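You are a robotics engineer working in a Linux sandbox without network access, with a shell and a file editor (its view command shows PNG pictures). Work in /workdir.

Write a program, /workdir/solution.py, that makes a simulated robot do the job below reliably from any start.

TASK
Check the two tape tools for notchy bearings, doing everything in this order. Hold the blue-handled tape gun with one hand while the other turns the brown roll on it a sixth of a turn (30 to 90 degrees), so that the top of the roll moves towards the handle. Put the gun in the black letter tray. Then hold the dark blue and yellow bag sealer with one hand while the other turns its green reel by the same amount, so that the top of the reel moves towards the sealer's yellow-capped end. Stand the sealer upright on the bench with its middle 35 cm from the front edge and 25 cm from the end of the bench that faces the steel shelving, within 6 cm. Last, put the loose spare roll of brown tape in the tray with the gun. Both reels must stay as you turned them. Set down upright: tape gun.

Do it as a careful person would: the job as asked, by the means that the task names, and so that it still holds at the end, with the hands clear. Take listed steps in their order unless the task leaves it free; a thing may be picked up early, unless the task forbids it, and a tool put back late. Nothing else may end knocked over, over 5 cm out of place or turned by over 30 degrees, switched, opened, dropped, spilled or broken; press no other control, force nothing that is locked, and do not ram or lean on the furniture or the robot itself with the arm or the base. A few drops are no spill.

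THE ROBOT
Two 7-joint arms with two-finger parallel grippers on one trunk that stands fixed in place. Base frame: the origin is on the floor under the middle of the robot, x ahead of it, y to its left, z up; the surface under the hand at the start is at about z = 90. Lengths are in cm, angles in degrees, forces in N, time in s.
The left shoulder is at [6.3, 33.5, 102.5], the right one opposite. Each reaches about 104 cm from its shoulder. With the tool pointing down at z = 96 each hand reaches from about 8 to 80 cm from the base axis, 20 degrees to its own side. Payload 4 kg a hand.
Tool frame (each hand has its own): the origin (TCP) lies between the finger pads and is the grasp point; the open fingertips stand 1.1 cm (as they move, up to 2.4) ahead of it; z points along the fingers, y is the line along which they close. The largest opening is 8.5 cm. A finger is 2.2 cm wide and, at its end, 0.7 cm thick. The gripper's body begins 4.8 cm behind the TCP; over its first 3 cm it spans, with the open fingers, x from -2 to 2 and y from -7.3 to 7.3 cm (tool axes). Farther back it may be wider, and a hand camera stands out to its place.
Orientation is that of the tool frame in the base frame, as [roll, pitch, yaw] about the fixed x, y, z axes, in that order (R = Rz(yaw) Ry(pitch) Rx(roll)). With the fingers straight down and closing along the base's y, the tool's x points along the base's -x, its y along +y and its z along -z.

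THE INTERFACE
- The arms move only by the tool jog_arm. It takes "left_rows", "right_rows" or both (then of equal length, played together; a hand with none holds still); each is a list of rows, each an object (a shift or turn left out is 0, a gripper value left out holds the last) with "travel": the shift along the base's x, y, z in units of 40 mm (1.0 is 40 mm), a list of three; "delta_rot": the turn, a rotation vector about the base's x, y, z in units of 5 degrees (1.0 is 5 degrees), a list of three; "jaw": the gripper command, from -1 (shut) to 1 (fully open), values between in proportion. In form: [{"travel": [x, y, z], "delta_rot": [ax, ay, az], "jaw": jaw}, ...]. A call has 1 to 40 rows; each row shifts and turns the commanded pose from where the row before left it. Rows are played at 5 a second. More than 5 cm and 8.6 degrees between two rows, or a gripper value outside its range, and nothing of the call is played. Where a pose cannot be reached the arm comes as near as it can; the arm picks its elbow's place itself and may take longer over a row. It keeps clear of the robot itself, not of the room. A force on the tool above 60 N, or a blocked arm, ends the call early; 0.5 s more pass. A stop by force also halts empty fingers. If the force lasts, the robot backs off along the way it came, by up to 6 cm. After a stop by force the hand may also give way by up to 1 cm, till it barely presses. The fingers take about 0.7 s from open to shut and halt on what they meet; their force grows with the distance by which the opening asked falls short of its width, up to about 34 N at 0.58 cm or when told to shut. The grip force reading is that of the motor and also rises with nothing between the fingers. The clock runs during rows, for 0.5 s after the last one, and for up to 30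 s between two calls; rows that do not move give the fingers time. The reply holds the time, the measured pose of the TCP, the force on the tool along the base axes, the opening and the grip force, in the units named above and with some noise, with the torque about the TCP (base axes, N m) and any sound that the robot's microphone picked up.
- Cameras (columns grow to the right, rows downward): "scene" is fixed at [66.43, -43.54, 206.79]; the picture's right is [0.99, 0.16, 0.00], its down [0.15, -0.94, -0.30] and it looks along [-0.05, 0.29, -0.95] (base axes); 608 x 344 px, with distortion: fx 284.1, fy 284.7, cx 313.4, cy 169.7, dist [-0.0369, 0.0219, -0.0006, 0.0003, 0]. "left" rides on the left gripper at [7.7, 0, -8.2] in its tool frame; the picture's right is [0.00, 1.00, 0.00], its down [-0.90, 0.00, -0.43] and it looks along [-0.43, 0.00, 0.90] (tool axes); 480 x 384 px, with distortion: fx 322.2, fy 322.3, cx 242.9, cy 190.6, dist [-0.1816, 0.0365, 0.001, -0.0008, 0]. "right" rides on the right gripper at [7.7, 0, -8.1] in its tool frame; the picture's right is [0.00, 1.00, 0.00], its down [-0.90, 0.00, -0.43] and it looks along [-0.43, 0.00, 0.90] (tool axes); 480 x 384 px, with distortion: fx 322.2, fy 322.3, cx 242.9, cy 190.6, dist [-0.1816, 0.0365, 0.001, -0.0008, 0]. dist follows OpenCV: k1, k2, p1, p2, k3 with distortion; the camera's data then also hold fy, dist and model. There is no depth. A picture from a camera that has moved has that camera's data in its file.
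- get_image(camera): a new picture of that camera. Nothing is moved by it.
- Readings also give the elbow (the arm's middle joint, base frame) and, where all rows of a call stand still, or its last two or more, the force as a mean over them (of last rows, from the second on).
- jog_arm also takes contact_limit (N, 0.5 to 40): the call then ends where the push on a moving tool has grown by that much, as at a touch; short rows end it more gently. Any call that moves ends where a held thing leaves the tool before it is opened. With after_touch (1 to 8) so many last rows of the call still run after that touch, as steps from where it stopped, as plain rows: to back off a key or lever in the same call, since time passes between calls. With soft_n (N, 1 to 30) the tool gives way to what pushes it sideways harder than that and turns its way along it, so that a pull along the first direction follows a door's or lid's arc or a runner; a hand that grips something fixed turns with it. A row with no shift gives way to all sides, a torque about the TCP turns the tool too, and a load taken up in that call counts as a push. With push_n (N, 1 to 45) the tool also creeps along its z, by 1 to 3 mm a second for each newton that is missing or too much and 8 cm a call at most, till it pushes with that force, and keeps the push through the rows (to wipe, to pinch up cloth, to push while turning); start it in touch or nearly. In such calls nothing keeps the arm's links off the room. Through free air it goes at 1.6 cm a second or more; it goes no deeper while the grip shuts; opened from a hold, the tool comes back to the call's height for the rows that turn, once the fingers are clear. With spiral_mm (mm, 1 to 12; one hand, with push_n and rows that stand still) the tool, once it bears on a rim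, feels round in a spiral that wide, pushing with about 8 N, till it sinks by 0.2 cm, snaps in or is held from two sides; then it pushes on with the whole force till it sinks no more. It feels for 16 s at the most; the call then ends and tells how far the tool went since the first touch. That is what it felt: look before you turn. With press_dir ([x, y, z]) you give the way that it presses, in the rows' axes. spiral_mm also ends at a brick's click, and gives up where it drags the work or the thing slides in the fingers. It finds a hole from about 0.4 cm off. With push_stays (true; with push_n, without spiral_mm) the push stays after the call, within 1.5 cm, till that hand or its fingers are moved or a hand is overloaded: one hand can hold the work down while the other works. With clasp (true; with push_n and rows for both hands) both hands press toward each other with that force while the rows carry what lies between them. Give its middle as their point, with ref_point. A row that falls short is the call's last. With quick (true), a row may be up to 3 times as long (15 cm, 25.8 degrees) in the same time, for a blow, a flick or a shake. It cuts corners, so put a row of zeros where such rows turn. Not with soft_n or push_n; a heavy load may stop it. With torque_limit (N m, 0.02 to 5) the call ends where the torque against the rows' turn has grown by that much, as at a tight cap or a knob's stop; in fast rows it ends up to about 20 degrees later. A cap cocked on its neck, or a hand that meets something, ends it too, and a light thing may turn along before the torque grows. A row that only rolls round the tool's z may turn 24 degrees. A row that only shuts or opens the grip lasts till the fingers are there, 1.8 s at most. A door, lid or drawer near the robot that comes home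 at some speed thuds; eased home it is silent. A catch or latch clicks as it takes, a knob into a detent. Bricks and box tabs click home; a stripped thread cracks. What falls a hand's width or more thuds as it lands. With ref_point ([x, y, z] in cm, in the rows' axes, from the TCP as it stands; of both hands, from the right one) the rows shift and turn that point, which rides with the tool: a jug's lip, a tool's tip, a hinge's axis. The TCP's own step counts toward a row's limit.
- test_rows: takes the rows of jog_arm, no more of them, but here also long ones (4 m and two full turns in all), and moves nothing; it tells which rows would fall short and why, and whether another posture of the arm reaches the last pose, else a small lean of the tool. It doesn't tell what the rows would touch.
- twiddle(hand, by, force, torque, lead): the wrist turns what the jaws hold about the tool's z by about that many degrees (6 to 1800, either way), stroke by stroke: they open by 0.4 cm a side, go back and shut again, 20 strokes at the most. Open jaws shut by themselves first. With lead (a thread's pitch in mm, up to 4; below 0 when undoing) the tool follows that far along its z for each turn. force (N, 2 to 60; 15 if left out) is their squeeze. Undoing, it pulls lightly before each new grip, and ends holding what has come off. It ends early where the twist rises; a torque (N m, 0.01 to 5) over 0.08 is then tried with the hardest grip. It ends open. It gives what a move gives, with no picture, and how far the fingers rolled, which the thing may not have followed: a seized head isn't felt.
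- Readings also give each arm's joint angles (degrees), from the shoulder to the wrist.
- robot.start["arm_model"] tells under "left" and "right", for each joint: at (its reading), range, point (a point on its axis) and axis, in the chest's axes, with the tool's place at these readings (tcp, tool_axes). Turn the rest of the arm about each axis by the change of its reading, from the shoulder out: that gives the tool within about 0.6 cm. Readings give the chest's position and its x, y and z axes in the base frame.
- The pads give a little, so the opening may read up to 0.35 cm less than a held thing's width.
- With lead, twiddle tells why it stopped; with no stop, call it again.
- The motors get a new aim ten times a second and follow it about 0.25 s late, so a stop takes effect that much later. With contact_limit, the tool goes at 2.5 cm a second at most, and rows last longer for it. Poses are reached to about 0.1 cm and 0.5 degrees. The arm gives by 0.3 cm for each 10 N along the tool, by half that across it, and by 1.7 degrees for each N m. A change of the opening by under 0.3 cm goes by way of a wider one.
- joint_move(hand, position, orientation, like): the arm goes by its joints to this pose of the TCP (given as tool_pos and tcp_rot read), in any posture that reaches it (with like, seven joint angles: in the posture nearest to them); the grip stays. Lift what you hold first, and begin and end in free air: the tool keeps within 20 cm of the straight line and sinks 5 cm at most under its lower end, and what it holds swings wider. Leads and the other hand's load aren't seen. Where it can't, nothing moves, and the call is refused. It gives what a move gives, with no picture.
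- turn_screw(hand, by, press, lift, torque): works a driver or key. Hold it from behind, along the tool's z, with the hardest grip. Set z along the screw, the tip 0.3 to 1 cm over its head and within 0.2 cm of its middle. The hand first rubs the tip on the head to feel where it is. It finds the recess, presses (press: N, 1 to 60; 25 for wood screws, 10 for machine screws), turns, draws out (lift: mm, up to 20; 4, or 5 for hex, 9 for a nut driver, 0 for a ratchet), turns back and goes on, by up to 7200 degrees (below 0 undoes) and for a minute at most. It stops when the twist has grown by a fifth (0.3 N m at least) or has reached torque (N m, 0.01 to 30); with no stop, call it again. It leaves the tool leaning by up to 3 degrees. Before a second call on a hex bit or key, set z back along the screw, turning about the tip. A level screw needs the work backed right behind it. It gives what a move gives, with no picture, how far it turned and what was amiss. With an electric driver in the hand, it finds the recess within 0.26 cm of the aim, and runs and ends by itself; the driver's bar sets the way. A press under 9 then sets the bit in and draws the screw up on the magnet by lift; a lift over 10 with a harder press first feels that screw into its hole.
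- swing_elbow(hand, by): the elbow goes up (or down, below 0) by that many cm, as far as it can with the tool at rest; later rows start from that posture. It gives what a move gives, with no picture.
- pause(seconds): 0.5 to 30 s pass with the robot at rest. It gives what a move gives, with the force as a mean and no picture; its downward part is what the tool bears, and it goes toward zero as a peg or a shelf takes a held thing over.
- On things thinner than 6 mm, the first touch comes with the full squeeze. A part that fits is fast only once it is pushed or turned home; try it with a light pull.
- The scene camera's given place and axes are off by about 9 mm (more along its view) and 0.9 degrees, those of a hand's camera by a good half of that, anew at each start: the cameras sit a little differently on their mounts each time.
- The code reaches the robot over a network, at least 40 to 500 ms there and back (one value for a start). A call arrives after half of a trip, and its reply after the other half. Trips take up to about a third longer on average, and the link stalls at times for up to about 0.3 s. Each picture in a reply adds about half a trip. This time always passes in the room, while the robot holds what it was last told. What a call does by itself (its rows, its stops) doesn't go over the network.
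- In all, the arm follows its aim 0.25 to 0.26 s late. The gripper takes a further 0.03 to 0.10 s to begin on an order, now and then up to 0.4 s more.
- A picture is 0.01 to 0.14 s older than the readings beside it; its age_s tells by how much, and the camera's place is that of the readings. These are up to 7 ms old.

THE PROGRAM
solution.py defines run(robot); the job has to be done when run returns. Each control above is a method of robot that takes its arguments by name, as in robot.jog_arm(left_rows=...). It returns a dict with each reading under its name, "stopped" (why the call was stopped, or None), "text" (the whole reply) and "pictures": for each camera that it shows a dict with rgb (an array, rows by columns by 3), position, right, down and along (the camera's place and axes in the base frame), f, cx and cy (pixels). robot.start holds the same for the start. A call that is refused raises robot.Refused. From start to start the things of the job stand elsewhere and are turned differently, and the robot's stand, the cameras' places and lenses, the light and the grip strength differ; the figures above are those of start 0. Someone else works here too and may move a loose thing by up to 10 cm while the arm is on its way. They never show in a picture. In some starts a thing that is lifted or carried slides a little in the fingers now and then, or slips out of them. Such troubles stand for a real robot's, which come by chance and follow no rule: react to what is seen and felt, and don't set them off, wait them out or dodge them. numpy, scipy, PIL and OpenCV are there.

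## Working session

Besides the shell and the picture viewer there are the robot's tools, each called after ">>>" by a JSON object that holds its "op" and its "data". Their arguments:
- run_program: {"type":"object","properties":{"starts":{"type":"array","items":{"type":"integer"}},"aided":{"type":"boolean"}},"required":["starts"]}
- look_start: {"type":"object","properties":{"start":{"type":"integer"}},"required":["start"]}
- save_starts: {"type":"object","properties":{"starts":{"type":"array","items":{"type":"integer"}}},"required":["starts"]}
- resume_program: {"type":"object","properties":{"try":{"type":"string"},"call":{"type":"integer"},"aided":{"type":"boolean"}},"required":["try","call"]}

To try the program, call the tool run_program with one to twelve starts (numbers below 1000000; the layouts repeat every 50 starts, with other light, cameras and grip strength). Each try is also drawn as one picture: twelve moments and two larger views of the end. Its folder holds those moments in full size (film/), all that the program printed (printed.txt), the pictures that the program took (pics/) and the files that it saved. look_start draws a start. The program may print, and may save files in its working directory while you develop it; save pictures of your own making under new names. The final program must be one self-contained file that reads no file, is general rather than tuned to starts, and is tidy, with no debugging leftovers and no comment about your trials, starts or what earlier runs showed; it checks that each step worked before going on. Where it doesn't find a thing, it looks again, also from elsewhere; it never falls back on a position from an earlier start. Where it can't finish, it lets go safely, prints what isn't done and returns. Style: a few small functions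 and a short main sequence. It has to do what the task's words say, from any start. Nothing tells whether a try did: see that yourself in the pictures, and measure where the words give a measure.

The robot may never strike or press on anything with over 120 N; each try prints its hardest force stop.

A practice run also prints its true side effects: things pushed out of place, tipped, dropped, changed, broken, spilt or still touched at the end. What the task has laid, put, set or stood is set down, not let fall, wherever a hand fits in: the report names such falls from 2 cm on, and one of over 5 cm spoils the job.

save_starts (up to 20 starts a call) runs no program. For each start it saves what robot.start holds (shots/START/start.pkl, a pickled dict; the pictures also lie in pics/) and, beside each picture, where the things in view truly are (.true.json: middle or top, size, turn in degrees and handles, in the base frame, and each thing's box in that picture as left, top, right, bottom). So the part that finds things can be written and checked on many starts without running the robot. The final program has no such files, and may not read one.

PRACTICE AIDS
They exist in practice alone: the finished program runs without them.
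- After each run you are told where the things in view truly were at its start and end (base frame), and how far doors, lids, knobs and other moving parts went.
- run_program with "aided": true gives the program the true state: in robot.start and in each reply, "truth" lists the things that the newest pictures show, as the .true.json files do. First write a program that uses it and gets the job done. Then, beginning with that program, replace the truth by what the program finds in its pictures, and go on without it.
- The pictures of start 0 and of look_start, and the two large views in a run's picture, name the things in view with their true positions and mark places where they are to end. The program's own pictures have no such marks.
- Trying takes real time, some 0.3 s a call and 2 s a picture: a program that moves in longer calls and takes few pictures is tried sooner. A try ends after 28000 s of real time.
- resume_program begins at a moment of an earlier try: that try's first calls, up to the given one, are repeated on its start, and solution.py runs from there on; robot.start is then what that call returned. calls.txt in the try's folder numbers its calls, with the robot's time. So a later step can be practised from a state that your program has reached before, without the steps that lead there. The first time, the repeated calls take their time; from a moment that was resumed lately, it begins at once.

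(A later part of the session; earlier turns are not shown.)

>>> {"op": "run_program", "data": {"starts": [3,20,42], "aided": true}}

```text
start 3: the program crashed; ended at 55 s after 33 calls; force stops 0; side effects: none; picture: runs/008_start3/film.png
truly, at the start (base frame, cm): tape gun middle [55.1, -22.1, 97.5], turned -7.0 degrees; tape gun reel middle [55.8, -13.9, 100.2], turned to 0.0 degrees (shut 0.0, open 360.0); card tray top [82.0, 2.0, 90.4], turned -90.0 degrees; bag neck sealer middle [60.5, 31.6, 97.7], turned 120.0 degrees; sealer tape reel middle [52.6, 27.1, 99.5], turned to -0.0 degrees (shut 0.0, open 360.0); packing bench end top [78.5, -33.5, 90.0], turned -90.0 degrees; parcel tape roll middle [49.1, 5.8, 92.4], turned 105.0 degrees; returns card tray middle [82.0, 2.0, 93.2], turned -90.0 degrees; tape gun roller middle [55.9, -16.3, 91.7], turned to -0.0 degrees (shut 0.0, open 360.0)
truly, at the end (base frame, cm): tape gun middle [55.3, -22.0, 97.5], turned -7.0 degrees; tape gun reel middle [55.9, -13.7, 100.2], turned to -0.0 degrees (shut 0.0, open 360.0); card tray top [82.0, 2.0, 90.4], turned -90.0 degrees; bag neck sealer middle [60.5, 31.6, 97.7], turned 120.0 degrees; sealer tape reel middle [52.6, 27.1, 99.5], turned to -0.0 degrees (shut 0.0, open 360.0); packing bench end top [78.5, -33.5, 90.0], turned -90.0 degrees; parcel tape roll middle [49.1, 5.8, 92.4], turned 105.0 degrees; returns card tray middle [82.0, 2.0, 93.2], turned -90.0 degrees
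truly, parts that move: tape gun reel turns from 0 (shut) to 360 (open) degrees: 0 at the start, 0 to 0 on the way, -0 at the end; sealer tape reel turns from 0 (shut) to 360 (open) degrees: -0 at the start, -0 to -0 on the way, -0 at the end; tape gun roller turns from 0 (shut) to 360 (open) degrees: -0 at the start, -1.1 to 1.9 on the way, -1.1 at the end
w 8.53 
#21 37.0 jog_a r [55.03, -20.24, 96.45] F [0.0, -0.1, 0.2] T [0.15, -0.06, -0.03] w 5.66 
   grip force 24.0
#22 37.0 get_i  taken=
#23 38.5 jog_a r [55.09, -20.29, 99.49] F [0.1, -0.2, -3.4] T [-0.01, -0.01, -0.01] w 5.66  >>tape gun [55.3, -22.1, 100.6] y-7.0 t0
#24 39.7 pause 
#25 41.5 jog_a r [54.92, -20.2, 99.52] F [-0.6, -0.2, -4.4] T [-0.02, 0.0, -0.03] w 5.66 
#26 42.7 pause 
   grip force 23.6
#27 45.2 jog_a r [55.05, -20.19, 96.45] F [-0.7, -1.0, -2.9] T [-0.01, -0.02, -0.02] w 5.66 STOP stopped in row 9 (right hand): the force on the tool changed by as much as was asked; the commanded pose now l >>tape gun [55.3, -22.0, 97.6] y-7.0 t0 stopped in row 9 (right hand)=the force on the tool changed by as much as was asked; the commanded pose now lies on the 
#28 46.4 jog_a r [55.05, -20.18, 96.46] F [-0.4, 0.4, -0.3] T [-0.02, -0.02, 0.0] w 8.48 
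#29 48.2 jog_a r [53.87, -29.77, 109.0] F [0.2, -0.4, 0.0] T [0.02, -0.04, 0.02] w 8.48 
#30 49.4 jog_a r [53.74, -29.86, 118.04] F [-0.3, -0.2, 0.6] T [-0.03, 0.02, 0.02] w 8.48 
#31 53.6 joint r [32.97, -46.98, 122.04] F [0.2, 0.4, -0.4] T [-0.02, 0.02, -0.03] w 8.48 
#32 54.4 jog_a r [33.07, -47.05, 121.98] F [0.5, 0.8, 0.8] T [0.0, 0.01, -0.02] w 8.48 
TRIAL sealer -1 12.9 10
Traceback (most recent call last):
  File "solution.py", line 733, in run
    trial(cell,cell.sealer,'left',shift(0,y,z)@spin('x',t)@DOWN,f'sealer {y} {z} {t}',6)
    ~~~~~^^^^^^^^^^^^^^^^^^^^^^^^^^^^^^^^^^^^^^^^^^^^^^^^^^^^^^^^^^^^^^^^^^^^^^^^^^^^^^^
  File "solution.py", line 718, in trial
    if A.pose(hand)[2,3]>114: A.travel(hand,above)
                              ~~~~~~~~^^^^^^^^^^^^
  File "solution.py", line 541, in travel
    self.call("joint_move", hand=hand, position=over[:3, 3].tolist(), orientation=angles.tolist(),
    ~~~~~~~~~^^^^^^^^^^^^^^^^^^^^^^^^^^^^^^^^^^^^^^^^^^^^^^^^^^^^^^^^^^^^^^^^^^^^^^^^^^^^^^^^^^^^^
  File "solution.py", line 688, in call
    rep=super().call(control,**a); ch=s.take(rep); s.calls+=1
  File "solution.py", line 491, in call
    raise Trouble(f"{control} was refused: {refusal}") from None
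<run_path>.Trouble: joint_move was refused: it found no way there; nothing moved

start 20: the program ran to its end; ended at 99 s after 58 calls; force stops 0; side effects: none; picture: runs/008_start20/film.png
truly, at the start (base frame, cm): tape gun middle [55.3, -23.3, 97.5], turned 0.0 degrees; tape gun reel middle [55.0, -15.0, 100.2], turned to 0.0 degrees (shut 0.0, open 360.0); card tray top [82.0, -3.0, 90.4], turned -90.0 degrees; bag neck sealer middle [44.1, 29.2, 97.7], turned 127.0 degrees; sealer tape reel middle [36.8, 23.7, 99.5], turned to -0.0 degrees (shut 0.0, open 360.0); packing bench end top [78.5, -38.5, 90.0], turned -90.0 degrees; parcel tape roll middle [57.1, -4.4, 92.4], turned -97.0 degrees; returns card tray middle [82.0, -3.0, 93.2], turned -90.0 degrees; tape gun roller middle [55.3, -17.4, 91.7], turned to -0.0 degrees (shut 0.0, open 360.0); sealer tape arm middle [48.1, 32.2, 97.2], turned to -0.0 degrees (shut 0.0, open 20.0)
truly, at the end (base frame, cm): tape gun middle [55.5, -23.0, 97.5], turned 0.0 degrees; tape gun reel middle [55.1, -14.7, 100.2], turned to -0.0 degrees (shut 0.0, open 360.0); card tray top [82.0, -3.0, 90.4], turned -90.0 degrees; bag neck sealer middle [43.9, 29.1, 97.7], turned 127.0 degrees; sealer tape reel middle [36.7, 23.6, 99.5], turned to 0.0 degrees (shut 0.0, open 360.0); packing bench end top [78.5, -38.5, 90.0], turned -90.0 degrees; parcel tape roll middle [57.1, -4.4, 92.4], turned -97.0 degrees; returns card tray middle [82.0, -3.0, 93.2], turned -90.0 degrees; sealer tape arm middle [48.0, 32.1, 97.2], turned to -0.0 degrees (shut 0.0, open 20.0)
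truly, parts that move: tape gun reel turns from 0 (shut) to 360 (open) degrees: 0 at the start, 0 to 0 on the way, -0 at the end; sealer tape reel turns from 0 (shut) to 360 (open) degrees: -0 at the start, -0 to -0 on the way, 0 at the end; tape gun roller turns from 0 (shut) to 360 (open) degrees: -0 at the start, -8.6 to -0 on the way, -8.6 at the end; sealer tape arm turns from 0 (shut) to 20 (open) degrees: -0 at the start, -0 to -0 on the way, -0 at the end
1, 110.41] F [0.1, 1.7, 0.8] T [0.0, -0.01, -0.02] w 8.51 
#35 65.8 jog_a l [45.42, 30.1, 110.4] F [-0.5, 0.8, 0.3] T [0.02, -0.03, 0.01] w 6.04 
#36 66.8 jog_a l [44.82, 29.78, 107.34] F [-0.4, 0.1, -0.1] T [-0.02, -0.01, 0.01] w 6.04 
#37 69.3 jog_a l [44.9, 29.82, 102.89] F [-0.6, -1.1, -0.2] T [-0.02, 0.0, -0.03] w 6.04 
#38 70.6 jog_a l [44.92, 29.83, 103.0] F [0.9, -0.7, 0.4] T [0.01, 0.0, -0.03] w 2.04 
   grip force 33.8
#39 70.6 get_i  taken=
#40 72.2 jog_a l [44.81, 29.78, 105.83] F [0.9, 0.4, -7.0] T [-0.01, -0.01, -0.01] w 2.04  >>bag neck [44.0, 29.1, 100.5] y127.0 t0
#41 73.4 pause 
#42 75.3 jog_a l [44.92, 29.8, 106.01] F [-0.7, 0.1, -7.3] T [0.01, -0.03, 0.0] w 2.04 
#43 76.5 pause 
   grip force 33.6
#44 79.0 jog_a l [44.86, 29.78, 103.0] F [0.3, 0.2, -7.1] T [-0.04, -0.01, 0.0] w 2.04 STOP stopped in row 9 (left hand): the force on the tool changed by as much as was asked; the commanded pose now li >>bag neck [44.0, 29.2, 97.7] y127.0 t0 stopped in row 9 (left hand)=the force on the tool changed by as much as was asked; the commanded pose now lies on the 
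#45 80.2 jog_a l [44.92, 29.77, 103.0] F [0.0, -0.8, -0.6] T [-0.03, 0.02, 0.0] w 5.95 
#46 81.7 jog_a l [45.38, 30.21, 110.57] F [-0.5, -0.6, 0.2] T [-0.04, 0.02, -0.02] w 5.95 
TRIAL sealer -1 11.8 10
#47 82.6 jog_a l [45.38, 30.19, 110.52] F [0.6, -1.4, -0.1] T [0.01, 0.0, -0.02] w 5.95 
#48 83.9 jog_a l [44.63, 29.84, 106.22] F [0.7, -0.5, 0.6] T [0.01, 0.02, 0.02] w 5.95 
#49 86.4 jog_a l [44.93, 29.83, 101.77] F [0.2, 0.2, 0.3] T [0.01, 0.02, -0.02] w 5.95 
#50 87.7 jog_a l [44.89, 29.83, 101.84] F [0.8, 0.5, 0.2] T [-0.01, -0.03, 0.0] w 2.09 
   grip force 34.3
#51 87.7 get_i  taken=
#52 89.2 jog_a l [44.81, 29.73, 104.76] F [-0.7, 0.1, -6.2] T [0.02, -0.04, 0.01] w 2.09  >>bag neck [43.9, 29.1, 100.6] y127.0 t0
#53 90.4 pause 
#54 92.3 jog_a l [44.79, 29.86, 104.81] F [-0.3, 0.0, -8.0] T [-0.03, 0.0, 0.02] w 2.09 
#55 93.6 pause 
   grip force 33.9
#56 96.1 jog_a l [44.86, 29.75, 101.84] F [-0.3, 0.0, -7.4] T [0.0, -0.02, 0.03] w 2.09 STOP stopped in row 9 (left hand): the force on the tool changed by as much as was asked; the commanded pose now li >>bag neck [43.9, 29.1, 97.7] y127.0 t0 stopped in row 9 (left hand)=the force on the tool changed by as much as was asked; the commanded pose now lies on the 
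#57 97.4 jog_a l [44.86, 29.76, 101.85] F [-0.2, 0.3, 0.0] T [0.03, 0.0, 0.04] w 5.96 
#58 98.9 jog_a l [45.18, 30.15, 109.27] F [0.3, -0.3, -0.3] T [-0.03, 0.0, -0.02] w 5.96

start 42: the program ran to its end; ended at 105 s after 59 calls; force stops 0; side effects: none; picture: runs/008_start42/film.png
truly, at the start (base frame, cm): tape gun middle [60.3, -13.3, 97.5], turned 0.0 degrees; tape gun reel middle [60.0, -5.0, 100.2], turned to 0.0 degrees (shut 0.0, open 360.0); card tray top [87.0, 7.0, 90.4], turned -90.0 degrees; bag neck sealer middle [48.4, 25.7, 97.7], turned 133.0 degrees; sealer tape reel middle [41.7, 19.5, 99.5], turned to -0.0 degrees (shut 0.0, open 360.0); packing bench end top [83.5, -28.5, 90.0], turned -90.0 degrees; parcel tape roll middle [48.6, -7.4, 92.4], turned -154.0 degrees; returns card tray middle [87.0, 7.0, 93.2], turned -90.0 degrees; tape gun roller middle [60.3, -7.4, 91.7], turned to -0.0 degrees (shut 0.0, open 360.0)
truly, at the end (base frame, cm): tape gun middle [60.5, -12.8, 97.5], turned 0.0 degrees; tape gun reel middle [60.2, -4.5, 100.2], turned to -0.0 degrees (shut 0.0, open 360.0); card tray top [87.0, 7.0, 90.4], turned -90.0 degrees; bag neck sealer middle [50.8, 17.6, 97.7], turned 129.0 degrees; sealer tape reel middle [43.7, 11.9, 99.5], turned to 0.6 degrees (shut 0.0, open 360.0); packing bench end top [83.5, -28.5, 90.0], turned -90.0 degrees; parcel tape roll middle [47.0, -7.4, 92.4], turned -154.0 degrees; returns card tray middle [87.0, 7.0, 93.2], turned -90.0 degrees; sealer tape arm middle [54.7, 20.8, 97.2], turned to -0.0 degrees (shut 0.0, open 20.0)
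truly, parts that move: tape gun reel turns from 0 (shut) to 360 (open) degrees: 0 at the start, 0 to 0 on the way, -0 at the end; sealer tape reel turns from 0 (shut) to 360 (open) degrees: -0 at the start, -0 to 0.7 on the way, 0.6 at the end; tape gun roller turns from 0 (shut) to 360 (open) degrees: -0 at the start, -5.2 to -0 on the way, -5.2 at the end; sealer tape arm turns from 0 (shut) to 20 (open) degrees: -0 at the start, -0 to -0 on the way, -0 at the end
 -46.98, 121.92] F [-0.1, -0.2, -0.5] T [-0.04, -0.04, -0.01] w 8.47 
TRIAL sealer -1 12.9 10
#34 69.6 joint l [49.55, 26.74, 117.99] F [-0.7, 0.2, -0.1] T [0.0, -0.01, -0.01] w 8.52 
#35 70.8 jog_a l [49.51, 26.72, 110.29] F [0.1, 0.0, -0.3] T [0.04, 0.02, 0.0] w 8.52  >>bag neck [50.2, 19.9, 97.7] y130.0 t0 >>sealer tape reel now 0.7
#36 72.0 jog_a l [49.5, 26.73, 110.32] F [0.2, -0.2, -0.5] T [0.01, -0.02, -0.01] w 6.03  >>bag neck [50.7, 17.7, 97.7] y129.0 t0
#37 73.0 jog_a l [49.15, 26.37, 107.39] F [0.7, 0.3, -0.1] T [-0.01, 0.05, -0.02] w 6.03 
#38 75.4 jog_a l [49.08, 26.39, 103.04] F [0.8, -0.3, -0.9] T [0.0, -0.01, 0.0] w 6.03 
#39 76.8 jog_a l [49.09, 26.4, 103.05] F [-0.7, 0.3, 0.7] T [0.0, 0.02, 0.0] w 0.0 
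   grip force 28.2
#40 76.8 get_i  taken=
#41 78.2 jog_a l [49.1, 26.39, 105.92] F [0.2, 0.0, -0.2] T [0.01, 0.03, 0.02] w 0.0 
#42 79.4 pause 
#43 81.3 jog_a l [49.22, 26.46, 105.79] F [-0.6, -0.2, -0.2] T [-0.08, -0.04, 0.03] w 0.0 
#44 82.5 pause 
   grip force 28.4
#45 84.7 jog_a l [49.01, 26.25, 101.96] F [-0.7, 0.4, -0.4] T [0.01, 0.02, -0.03] w 0.0 
#46 86.1 jog_a l [49.02, 26.26, 101.99] F [0.1, -0.3, 0.0] T [-0.03, 0.0, 0.0] w 6.06 
#47 87.5 jog_a l [49.58, 26.77, 110.37] F [-0.4, -0.6, -0.1] T [0.01, 0.0, -0.01] w 6.06 
TRIAL sealer -1 11.8 10
#48 88.3 jog_a l [49.58, 26.78, 110.38] F [-1.1, -0.7, -0.5] T [-0.01, 0.04, 0.01] w 6.06 
#49 89.9 jog_a l [51.54, 18.2, 106.27] F [0.5, -0.1, -0.4] T [-0.03, 0.03, -0.03] w 6.06 
#50 92.4 jog_a l [51.46, 18.34, 101.78] F [0.1, -1.2, -0.6] T [0.01, 0.02, -0.01] w 6.06 
#51 93.8 jog_a l [51.47, 18.33, 101.78] F [1.2, -0.7, 0.2] T [0.02, 0.06, 0.08] w 2.1 
   grip force 34.4
#52 93.8 get_i  taken=
#53 95.3 jog_a l [51.45, 18.4, 104.75] F [0.2, -0.1, -6.6] T [0.02, 0.0, 0.01] w 2.1  >>bag neck [50.7, 17.8, 100.7] y129.0 t0
#54 96.5 pause 
#55 98.3 jog_a l [51.52, 18.52, 104.91] F [0.7, 0.0, -6.4] T [-0.01, -0.01, 0.01] w 2.1 
#56 99.5 pause 
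   grip force 35.1
#57 102.0 jog_a l [51.53, 18.22, 101.78] F [-0.1, 0.0, -5.1] T [0.15, -0.2, 0.02] w 2.06 STOP stopped in row 9 (left hand): the force on the tool changed by as much as was asked; the commanded pose now li >>bag neck [50.8, 17.6, 97.7] y129.0 t0 stopped in row 9 (left hand)=the force on the tool changed by as much as was asked; the commanded pose now lies on the 
#58 103.2 jog_a l [51.4, 18.2, 101.77] F [-0.6, 0.0, 0.1] T [0.03, 0.02, -0.01] w 5.97 
#59 104.7 jog_a l [52.04, 18.69, 109.14] F [-0.2, 0.1, -0.8] T [-0.05, 0.03, 0.0] w 5.97
```

```bash
cd /workdir; for d in $(ls -d runs/* | tail -3); do echo $d; grep -E 'TRIAL|>>|pause|grip force|STOP' $d/printed.txt | sed 's/STOP stopped in row/STOP/; s/the force on the tool changed.*cm//; s/ (.... hand): the force.*the $//;s/ (..... hand): the force.*the $//; s/jog_a//' | grep -v 'pause *$' | cut -c1-160; done
```

```text
runs/008_start20
TRIAL gun 2.0 7.0 35
   grip force 33.6
#11 22.1  r [54.92, -21.33, 100.09] F [-0.2, -0.4, -4.3] T [0.0, 0.03, -0.01] w 5.63  >>tape gun [55.3, -23.2, 100.7] y0.0 t0
   grip force 32.8
#15 29.0  r [54.93, -21.37, 96.76] F [0.9, 1.4, -1.8] T [0.04, -0.01, -0.05] w 5.63 STOP 9
TRIAL gun 1.8 6.5 50
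   grip force 33.9
#23 40.6  r [54.97, -21.31, 99.51] F [-0.9, 0.3, -4.1] T [-0.03, 0.02, 0.02] w 5.64  >>tape gun [55.4, -22.9, 100.5] y0.0 t0
   grip force 33.3
#27 47.3  r [54.99, -21.38, 96.61] F [0.2, -0.3, -3.3] T [-0.05, 0.03, 0.01] w 5.64 STOP 8
TRIAL sealer -1 12.9 10
   grip force 33.8
#40 72.2  l [44.81, 29.78, 105.83] F [0.9, 0.4, -7.0] T [-0.01, -0.01, -0.01] w 2.04  >>bag neck [44.0, 29.1, 100.5] y127.0 t0
   grip force 33.6
#44 79.0  l [44.86, 29.78, 103.0] F [0.3, 0.2, -7.1] T [-0.04, -0.01, 0.0] w 2.04 STOP 9
TRIAL sealer -1 11.8 10
   grip force 34.3
#52 89.2  l [44.81, 29.73, 104.76] F [-0.7, 0.1, -6.2] T [0.02, -0.04, 0.01] w 2.09  >>bag neck [43.9, 29.1, 100.6] y127.0 t0
   grip force 33.9
#56 96.1  l [44.86, 29.75, 101.84] F [-0.3, 0.0, -7.4] T [0.0, -0.02, 0.03] w 2.09 STOP 9
runs/008_start3
TRIAL gun 2.0 7.0 35
   grip force 23.3
#11 20.8  r [54.93, -20.15, 99.96] F [-0.5, -0.5, -4.7] T [0.0, 0.04, 0.02] w 5.61  >>tape gun [55.1, -22.1, 100.5] y-7.0 t0
#13 23.8  r [54.96, -20.05, 99.98] F [1.4, 0.6, -3.1] T [-0.03, -0.01, -0.02] w 5.61  >>tape gun [55.1, -22.1, 100.1] y-7.0 t0
   grip force 23.7
#15 27.4  r [55.02, -20.06, 97.46] F [-0.9, -0.7, -2.6] T [0.01, 0.06, 0.0] w 5.61 STOP 8
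TRIAL gun 1.8 6.5 50
   grip force 24.0
#23 38.5  r [55.09, -20.29, 99.49] F [0.1, -0.2, -3.4] T [-0.01, -0.01, -0.01] w 5.66  >>tape gun [55.3, -22.1, 100.6] y-7.0 t0
   grip force 23.6
#27 45.2  r [55.05, -20.19, 96.45] F [-0.7, -1.0, -2.9] T [-0.01, -0.02, -0.02] w 5.66 STOP 9
TRIAL sealer -1 12.9 10
runs/008_start42
TRIAL gun 2.0 7.0 35
   grip force 34.9
#12 30.4  r [59.96, -11.33, 99.78] F [-0.5, 0.2, -4.7] T [-0.04, 0.0, 0.04] w 5.59  >>tape gun [60.4, -13.1, 100.2] y0.0 t0
#14 33.6  r [59.8, -11.45, 100.16] F [0.3, 0.6, -4.1] T [-0.01, -0.01, -0.02] w 5.59  >>tape gun [60.2, -13.2, 100.6] y0.0 t0 >>parcel t [47.0, -7.4, 92.4] y-15
   grip force 34.5
#16 37.2  r [60.01, -11.13, 97.1] F [0.4, -0.7, -2.7] T [0.06, 0.03, -0.05] w 5.59 STOP 9
TRIAL gun 1.8 6.5 50
   grip force 34.7
#24 48.3  r [59.95, -11.12, 99.5] F [-0.6, 0.2, -3.8] T [-0.01, 0.01, 0.01] w 5.66  >>tape gun [60.4, -12.9, 100.6] y0.0 t0
   grip force 35.3
#28 55.1  r [60.08, -11.13, 96.44] F [-0.4, 0.5, -2.8] T [0.02, 0.0, 0.0] w 5.66 STOP 8
TRIAL sealer -1 12.9 10
#35 70.8  l [49.51, 26.72, 110.29] F [0.1, 0.0, -0.3] T [0.04, 0.02, 0.0] w 8.52  >>bag neck [50.2, 19.9, 97.7] y130.0 t0 >>sealer tape reel now 0.7
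#36 72.0  l [49.5, 26.73, 110.32] F [0.2, -0.2, -0.5] T [0.01, -0.02, -0.01] w 6.03  >>bag neck [50.7, 17.7, 97.7] y129.0 t0
   grip force 28.2
   grip force 28.4
TRIAL sealer -1 11.8 10
   grip force 34.4
#53 95.3  l [51.45, 18.4, 104.75] F [0.2, -0.1, -6.6] T [0.02, 0.0, 0.01] w 2.1  >>bag neck [50.7, 17.8, 100.7] y129.0 t0
   grip force 35.1
#57 102.0  l [51.53, 18.22, 101.78] F [-0.1, 0.0, -5.1] T [0.15, -0.2, 0.02] w 2.06 STOP 9
```

```bash
cd /workdir && ls -la . src dev
```

```text
.:
total 72
drwxr-xr-x  8 agent agent  4096 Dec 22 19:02 .
drwxr-xr-x 22 root  root   4096 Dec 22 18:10 ..
drwxr-xr-x  2 agent agent  4096 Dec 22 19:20 dev
drwxr-xr-x  2 agent agent  4096 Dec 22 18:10 pics
drwxr-xr-x  9 agent agent  4096 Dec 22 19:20 runs
drwxr-xr-x 52 agent agent  4096 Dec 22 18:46 shots
-rw-r--r--  1 agent agent 33250 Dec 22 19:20 solution.py
drwxr-xr-x  2 agent agent  4096 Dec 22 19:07 src
drwxr-xr-x  3 agent agent  4096 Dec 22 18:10 start0

dev:
total 14432
drwxr-xr-x 2 agent agent    4096 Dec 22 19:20 .
drwxr-xr-x 8 agent agent    4096 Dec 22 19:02 ..
-rw-r--r-- 1 agent agent    2224 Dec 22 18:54 cal.py
-rw-r--r-- 1 agent agent    1944 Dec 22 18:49 e1.py
-rw-r--r-- 1 agent agent    2166 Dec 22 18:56 e2.py
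-rw-r--r-- 1 agent agent    1136 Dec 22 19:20 e3.py
-rw-r--r-- 1 agent agent    5207 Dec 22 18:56 lib0.py
-rw-r--r-- 1 agent agent     728 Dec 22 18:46 list.py
-rw-r--r-- 1 agent agent 3152597 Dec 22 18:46 m0.png
-rw-r--r-- 1 agent agent 3056802 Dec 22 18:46 m12.png
-rw-r--r-- 1 agent agent 3124550 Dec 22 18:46 m24.png
-rw-r--r-- 1 agent agent 3123593 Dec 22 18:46 m36.png
-rw-r--r-- 1 agent agent  539305 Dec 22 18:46 m48.png
-rw-r--r-- 1 agent agent     799 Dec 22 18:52 mont.py
-rw-r--r-- 1 agent agent 1715287 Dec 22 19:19 out.png
-rw-r--r-- 1 agent agent    2255 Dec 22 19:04 plan_test.py
-rw-r--r-- 1 agent agent     374 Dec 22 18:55 r1.py
-rw-r--r-- 1 agent agent    1334 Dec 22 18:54 rect.py
-rw-r--r-- 1 agent agent    3097 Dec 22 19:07 truthcell.py

src:
total 40
drwxr-xr-x 2 agent agent  4096 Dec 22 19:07 .
drwxr-xr-x 8 agent agent  4096 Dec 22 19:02 ..
-rw-r--r-- 1 agent agent  2048 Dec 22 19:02 a_geom.py
-rw-r--r-- 1 agent agent  2603 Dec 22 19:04 b_models.py
-rw-r--r-- 1 agent agent 16209 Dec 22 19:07 d_plan.py
-rw-r--r-- 1 agent agent  8157 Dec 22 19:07 e_act.py
```

```bash
cd /workdir && cat src/a_geom.py src/b_models.py
```

```text
"""Turn the reels of a tape gun and a bag sealer, then put both tools and a spare roll away.

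Poses are 4 x 4 matrices in centimetres; most helpers take stacks of them.
"""
from dataclasses import dataclass
from itertools import product

import cv2
import numpy as np
from scipy.spatial.transform import Rotation

BENCH_Z = 90.0
HANDS = ("left", "right")
SIDE = {"left": 1, "right": -1}


class Trouble(Exception):
    """A step went wrong in a way that a fresh look and another try may cure."""


class GiveUp(Exception):
    """The job cannot be finished."""


# ---------------------------------------------------------------- geometry

def shift(x=0.0, y=0.0, z=0.0):
    offset = np.stack(np.broadcast_arrays(x, y, z), -1)
    pose = np.tile(np.eye(4), offset.shape[:-1] + (1, 1))
    pose[..., :3, 3] = offset
    return pose


def spin(axis, degrees):
    angle = np.radians(degrees)
    i, j = {"x": (1, 2), "y": (2, 0), "z": (0, 1)}[axis]
    pose = np.tile(np.eye(4), np.shape(angle) + (1, 1))
    pose[..., i, i] = pose[..., j, j] = np.cos(angle)
    pose[..., j, i], pose[..., i, j] = np.sin(angle), -np.sin(angle)
    return pose


def standing(x, y, yaw, z=BENCH_Z):
    return shift(x, y, z) @ spin("z", yaw)


def moved(pose, offset):
    pose = pose.copy()
    pose[..., :3, 3] += offset
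    return pose


def apply(pose, points):
    return points @ np.swapaxes(pose[..., :3, :3], -1, -2) + pose[..., None, :3, 3]


def yaw_of(pose):
    """Heading of a thing, taken from its long axis y."""
    return np.degrees(np.arctan2(-pose[..., 0, 1], pose[..., 1, 1]))


def wrap(degrees):
    return (degrees + 180) % 360 - 180


def dot(a, b):
    return (a * b).sum(-1)


def length(v):
    return np.linalg.norm(v, axis=-1)


def rotation_between(a, b):
    return Rotation.from_matrix(b[:3, :3] @ a[:3, :3].T).as_rotvec(degrees=True)


def grid(*axes):
    return np.array(list(product(*axes)), float).T


UP = np.array([0.0, 0.0, 1.0])
DOWN = spin("z", 90) @ spin("x", 180)  # fingers down, closing along x, camera on the +y side


# ---------------------------------------------------------------- the things

@dataclass(eq=False)
class Thing:
    """A thing's shape in its own frame (origin under its middle) and where it was last seen."""
    name: str
    blocks: list             # upright rounded boxes: x, y, half x, half y, corner radius, top
    grips: np.ndarray = None  # tool poses that hold it
    grip_costs: np.ndarray = None
    width: float = 0.0       # between the pads
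    opening: float = 0.0     # of the fingers on the way in and out
    weight: float = 0.0
    reel: tuple = None       # y and z of its axis, radius, sideways lean allowed to a finger on it
    pose: np.ndarray = None


def tape_gun():
    """The roll is at +y and the handle, which slopes by 14 degrees, at -y."""
    tilt, lean = grid((0, 12, 25, 35, 45, 55), (-40, -30, -15, 0, 15, 30, 40))
    camera_away = np.where(tilt < 20, 180, 0)  # an upright hand has no room for it over the roll
    grips = (shift(0, -3.1, 4.1) @ spin("x", 14) @ shift(y=-0.6 * (tilt == 0)) @ spin("y", lean)
             @ spin("x", tilt - 14) @ spin("z", camera_away) @ DOWN @ shift(z=-0.5))
    return Thing("tape gun",
                 blocks=[(0, 6, 3.3, 6.5, 0.5, 15.1), (0, -6, 1.7, 5.7, 0.5, 6.5)],
                 grips=grips, grip_costs=abs(tilt - 30) / 25 + abs(lean) / 15,
                 width=2.95, opening=6.0, weight=4.2, reel=(8.3, 10.2, 4.1, 30))


def bag_sealer():
    """The reel is at +y and the yellow cap at -y."""
    tilt, way = grid((-10, 10, 25, 40), (0, 180))
    grips = shift(0, -1.0, 12.9) @ spin("z", way) @ spin("x", tilt) @ DOWN
    return Thing("bag sealer",
                 blocks=[(0, 0.85, 1.8, 12.25, 0.3, 15.4), (0, -1.4, 3.85, 10, 0.3, 7.0)],
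                 grips=grips, grip_costs=abs(tilt - 10) / 25,
                 width=2.2, opening=6.0, weight=6.0, reel=(9.05, 9.5, 4.0, 15))


def spare_roll():
    """It is held by its wall, with one finger in the core."""
    tilt, way, around = grid((10, 25, 40), (0, 180), range(0, 360, 30))
    grips = spin("z", around) @ shift(4.55, 0, 4.0) @ spin("z", way) @ spin("x", tilt) @ DOWN @ shift(z=-0.4)
    return Thing("spare roll", blocks=[(0, 0, 5.4, 5.4, 5.4, 4.8)],
                 grips=grips, grip_costs=abs(tilt - 10) / 15,
                 width=1.7, opening=4.2, weight=1.5)


def letter_tray():
    walls = [(x, 0, 0.4, 17.25, 0, 6.5) for x in (-12.4, 12.4)]
    walls += [(0, y, 12.75, 0.4, 0, 6.5) for y in (-16.9, 16.9)]
    return Thing("letter tray", blocks=walls)


TRAY_FLOOR = np.array([12.0, 16.5, 0.4])  # half sizes and height of the floor inside
```

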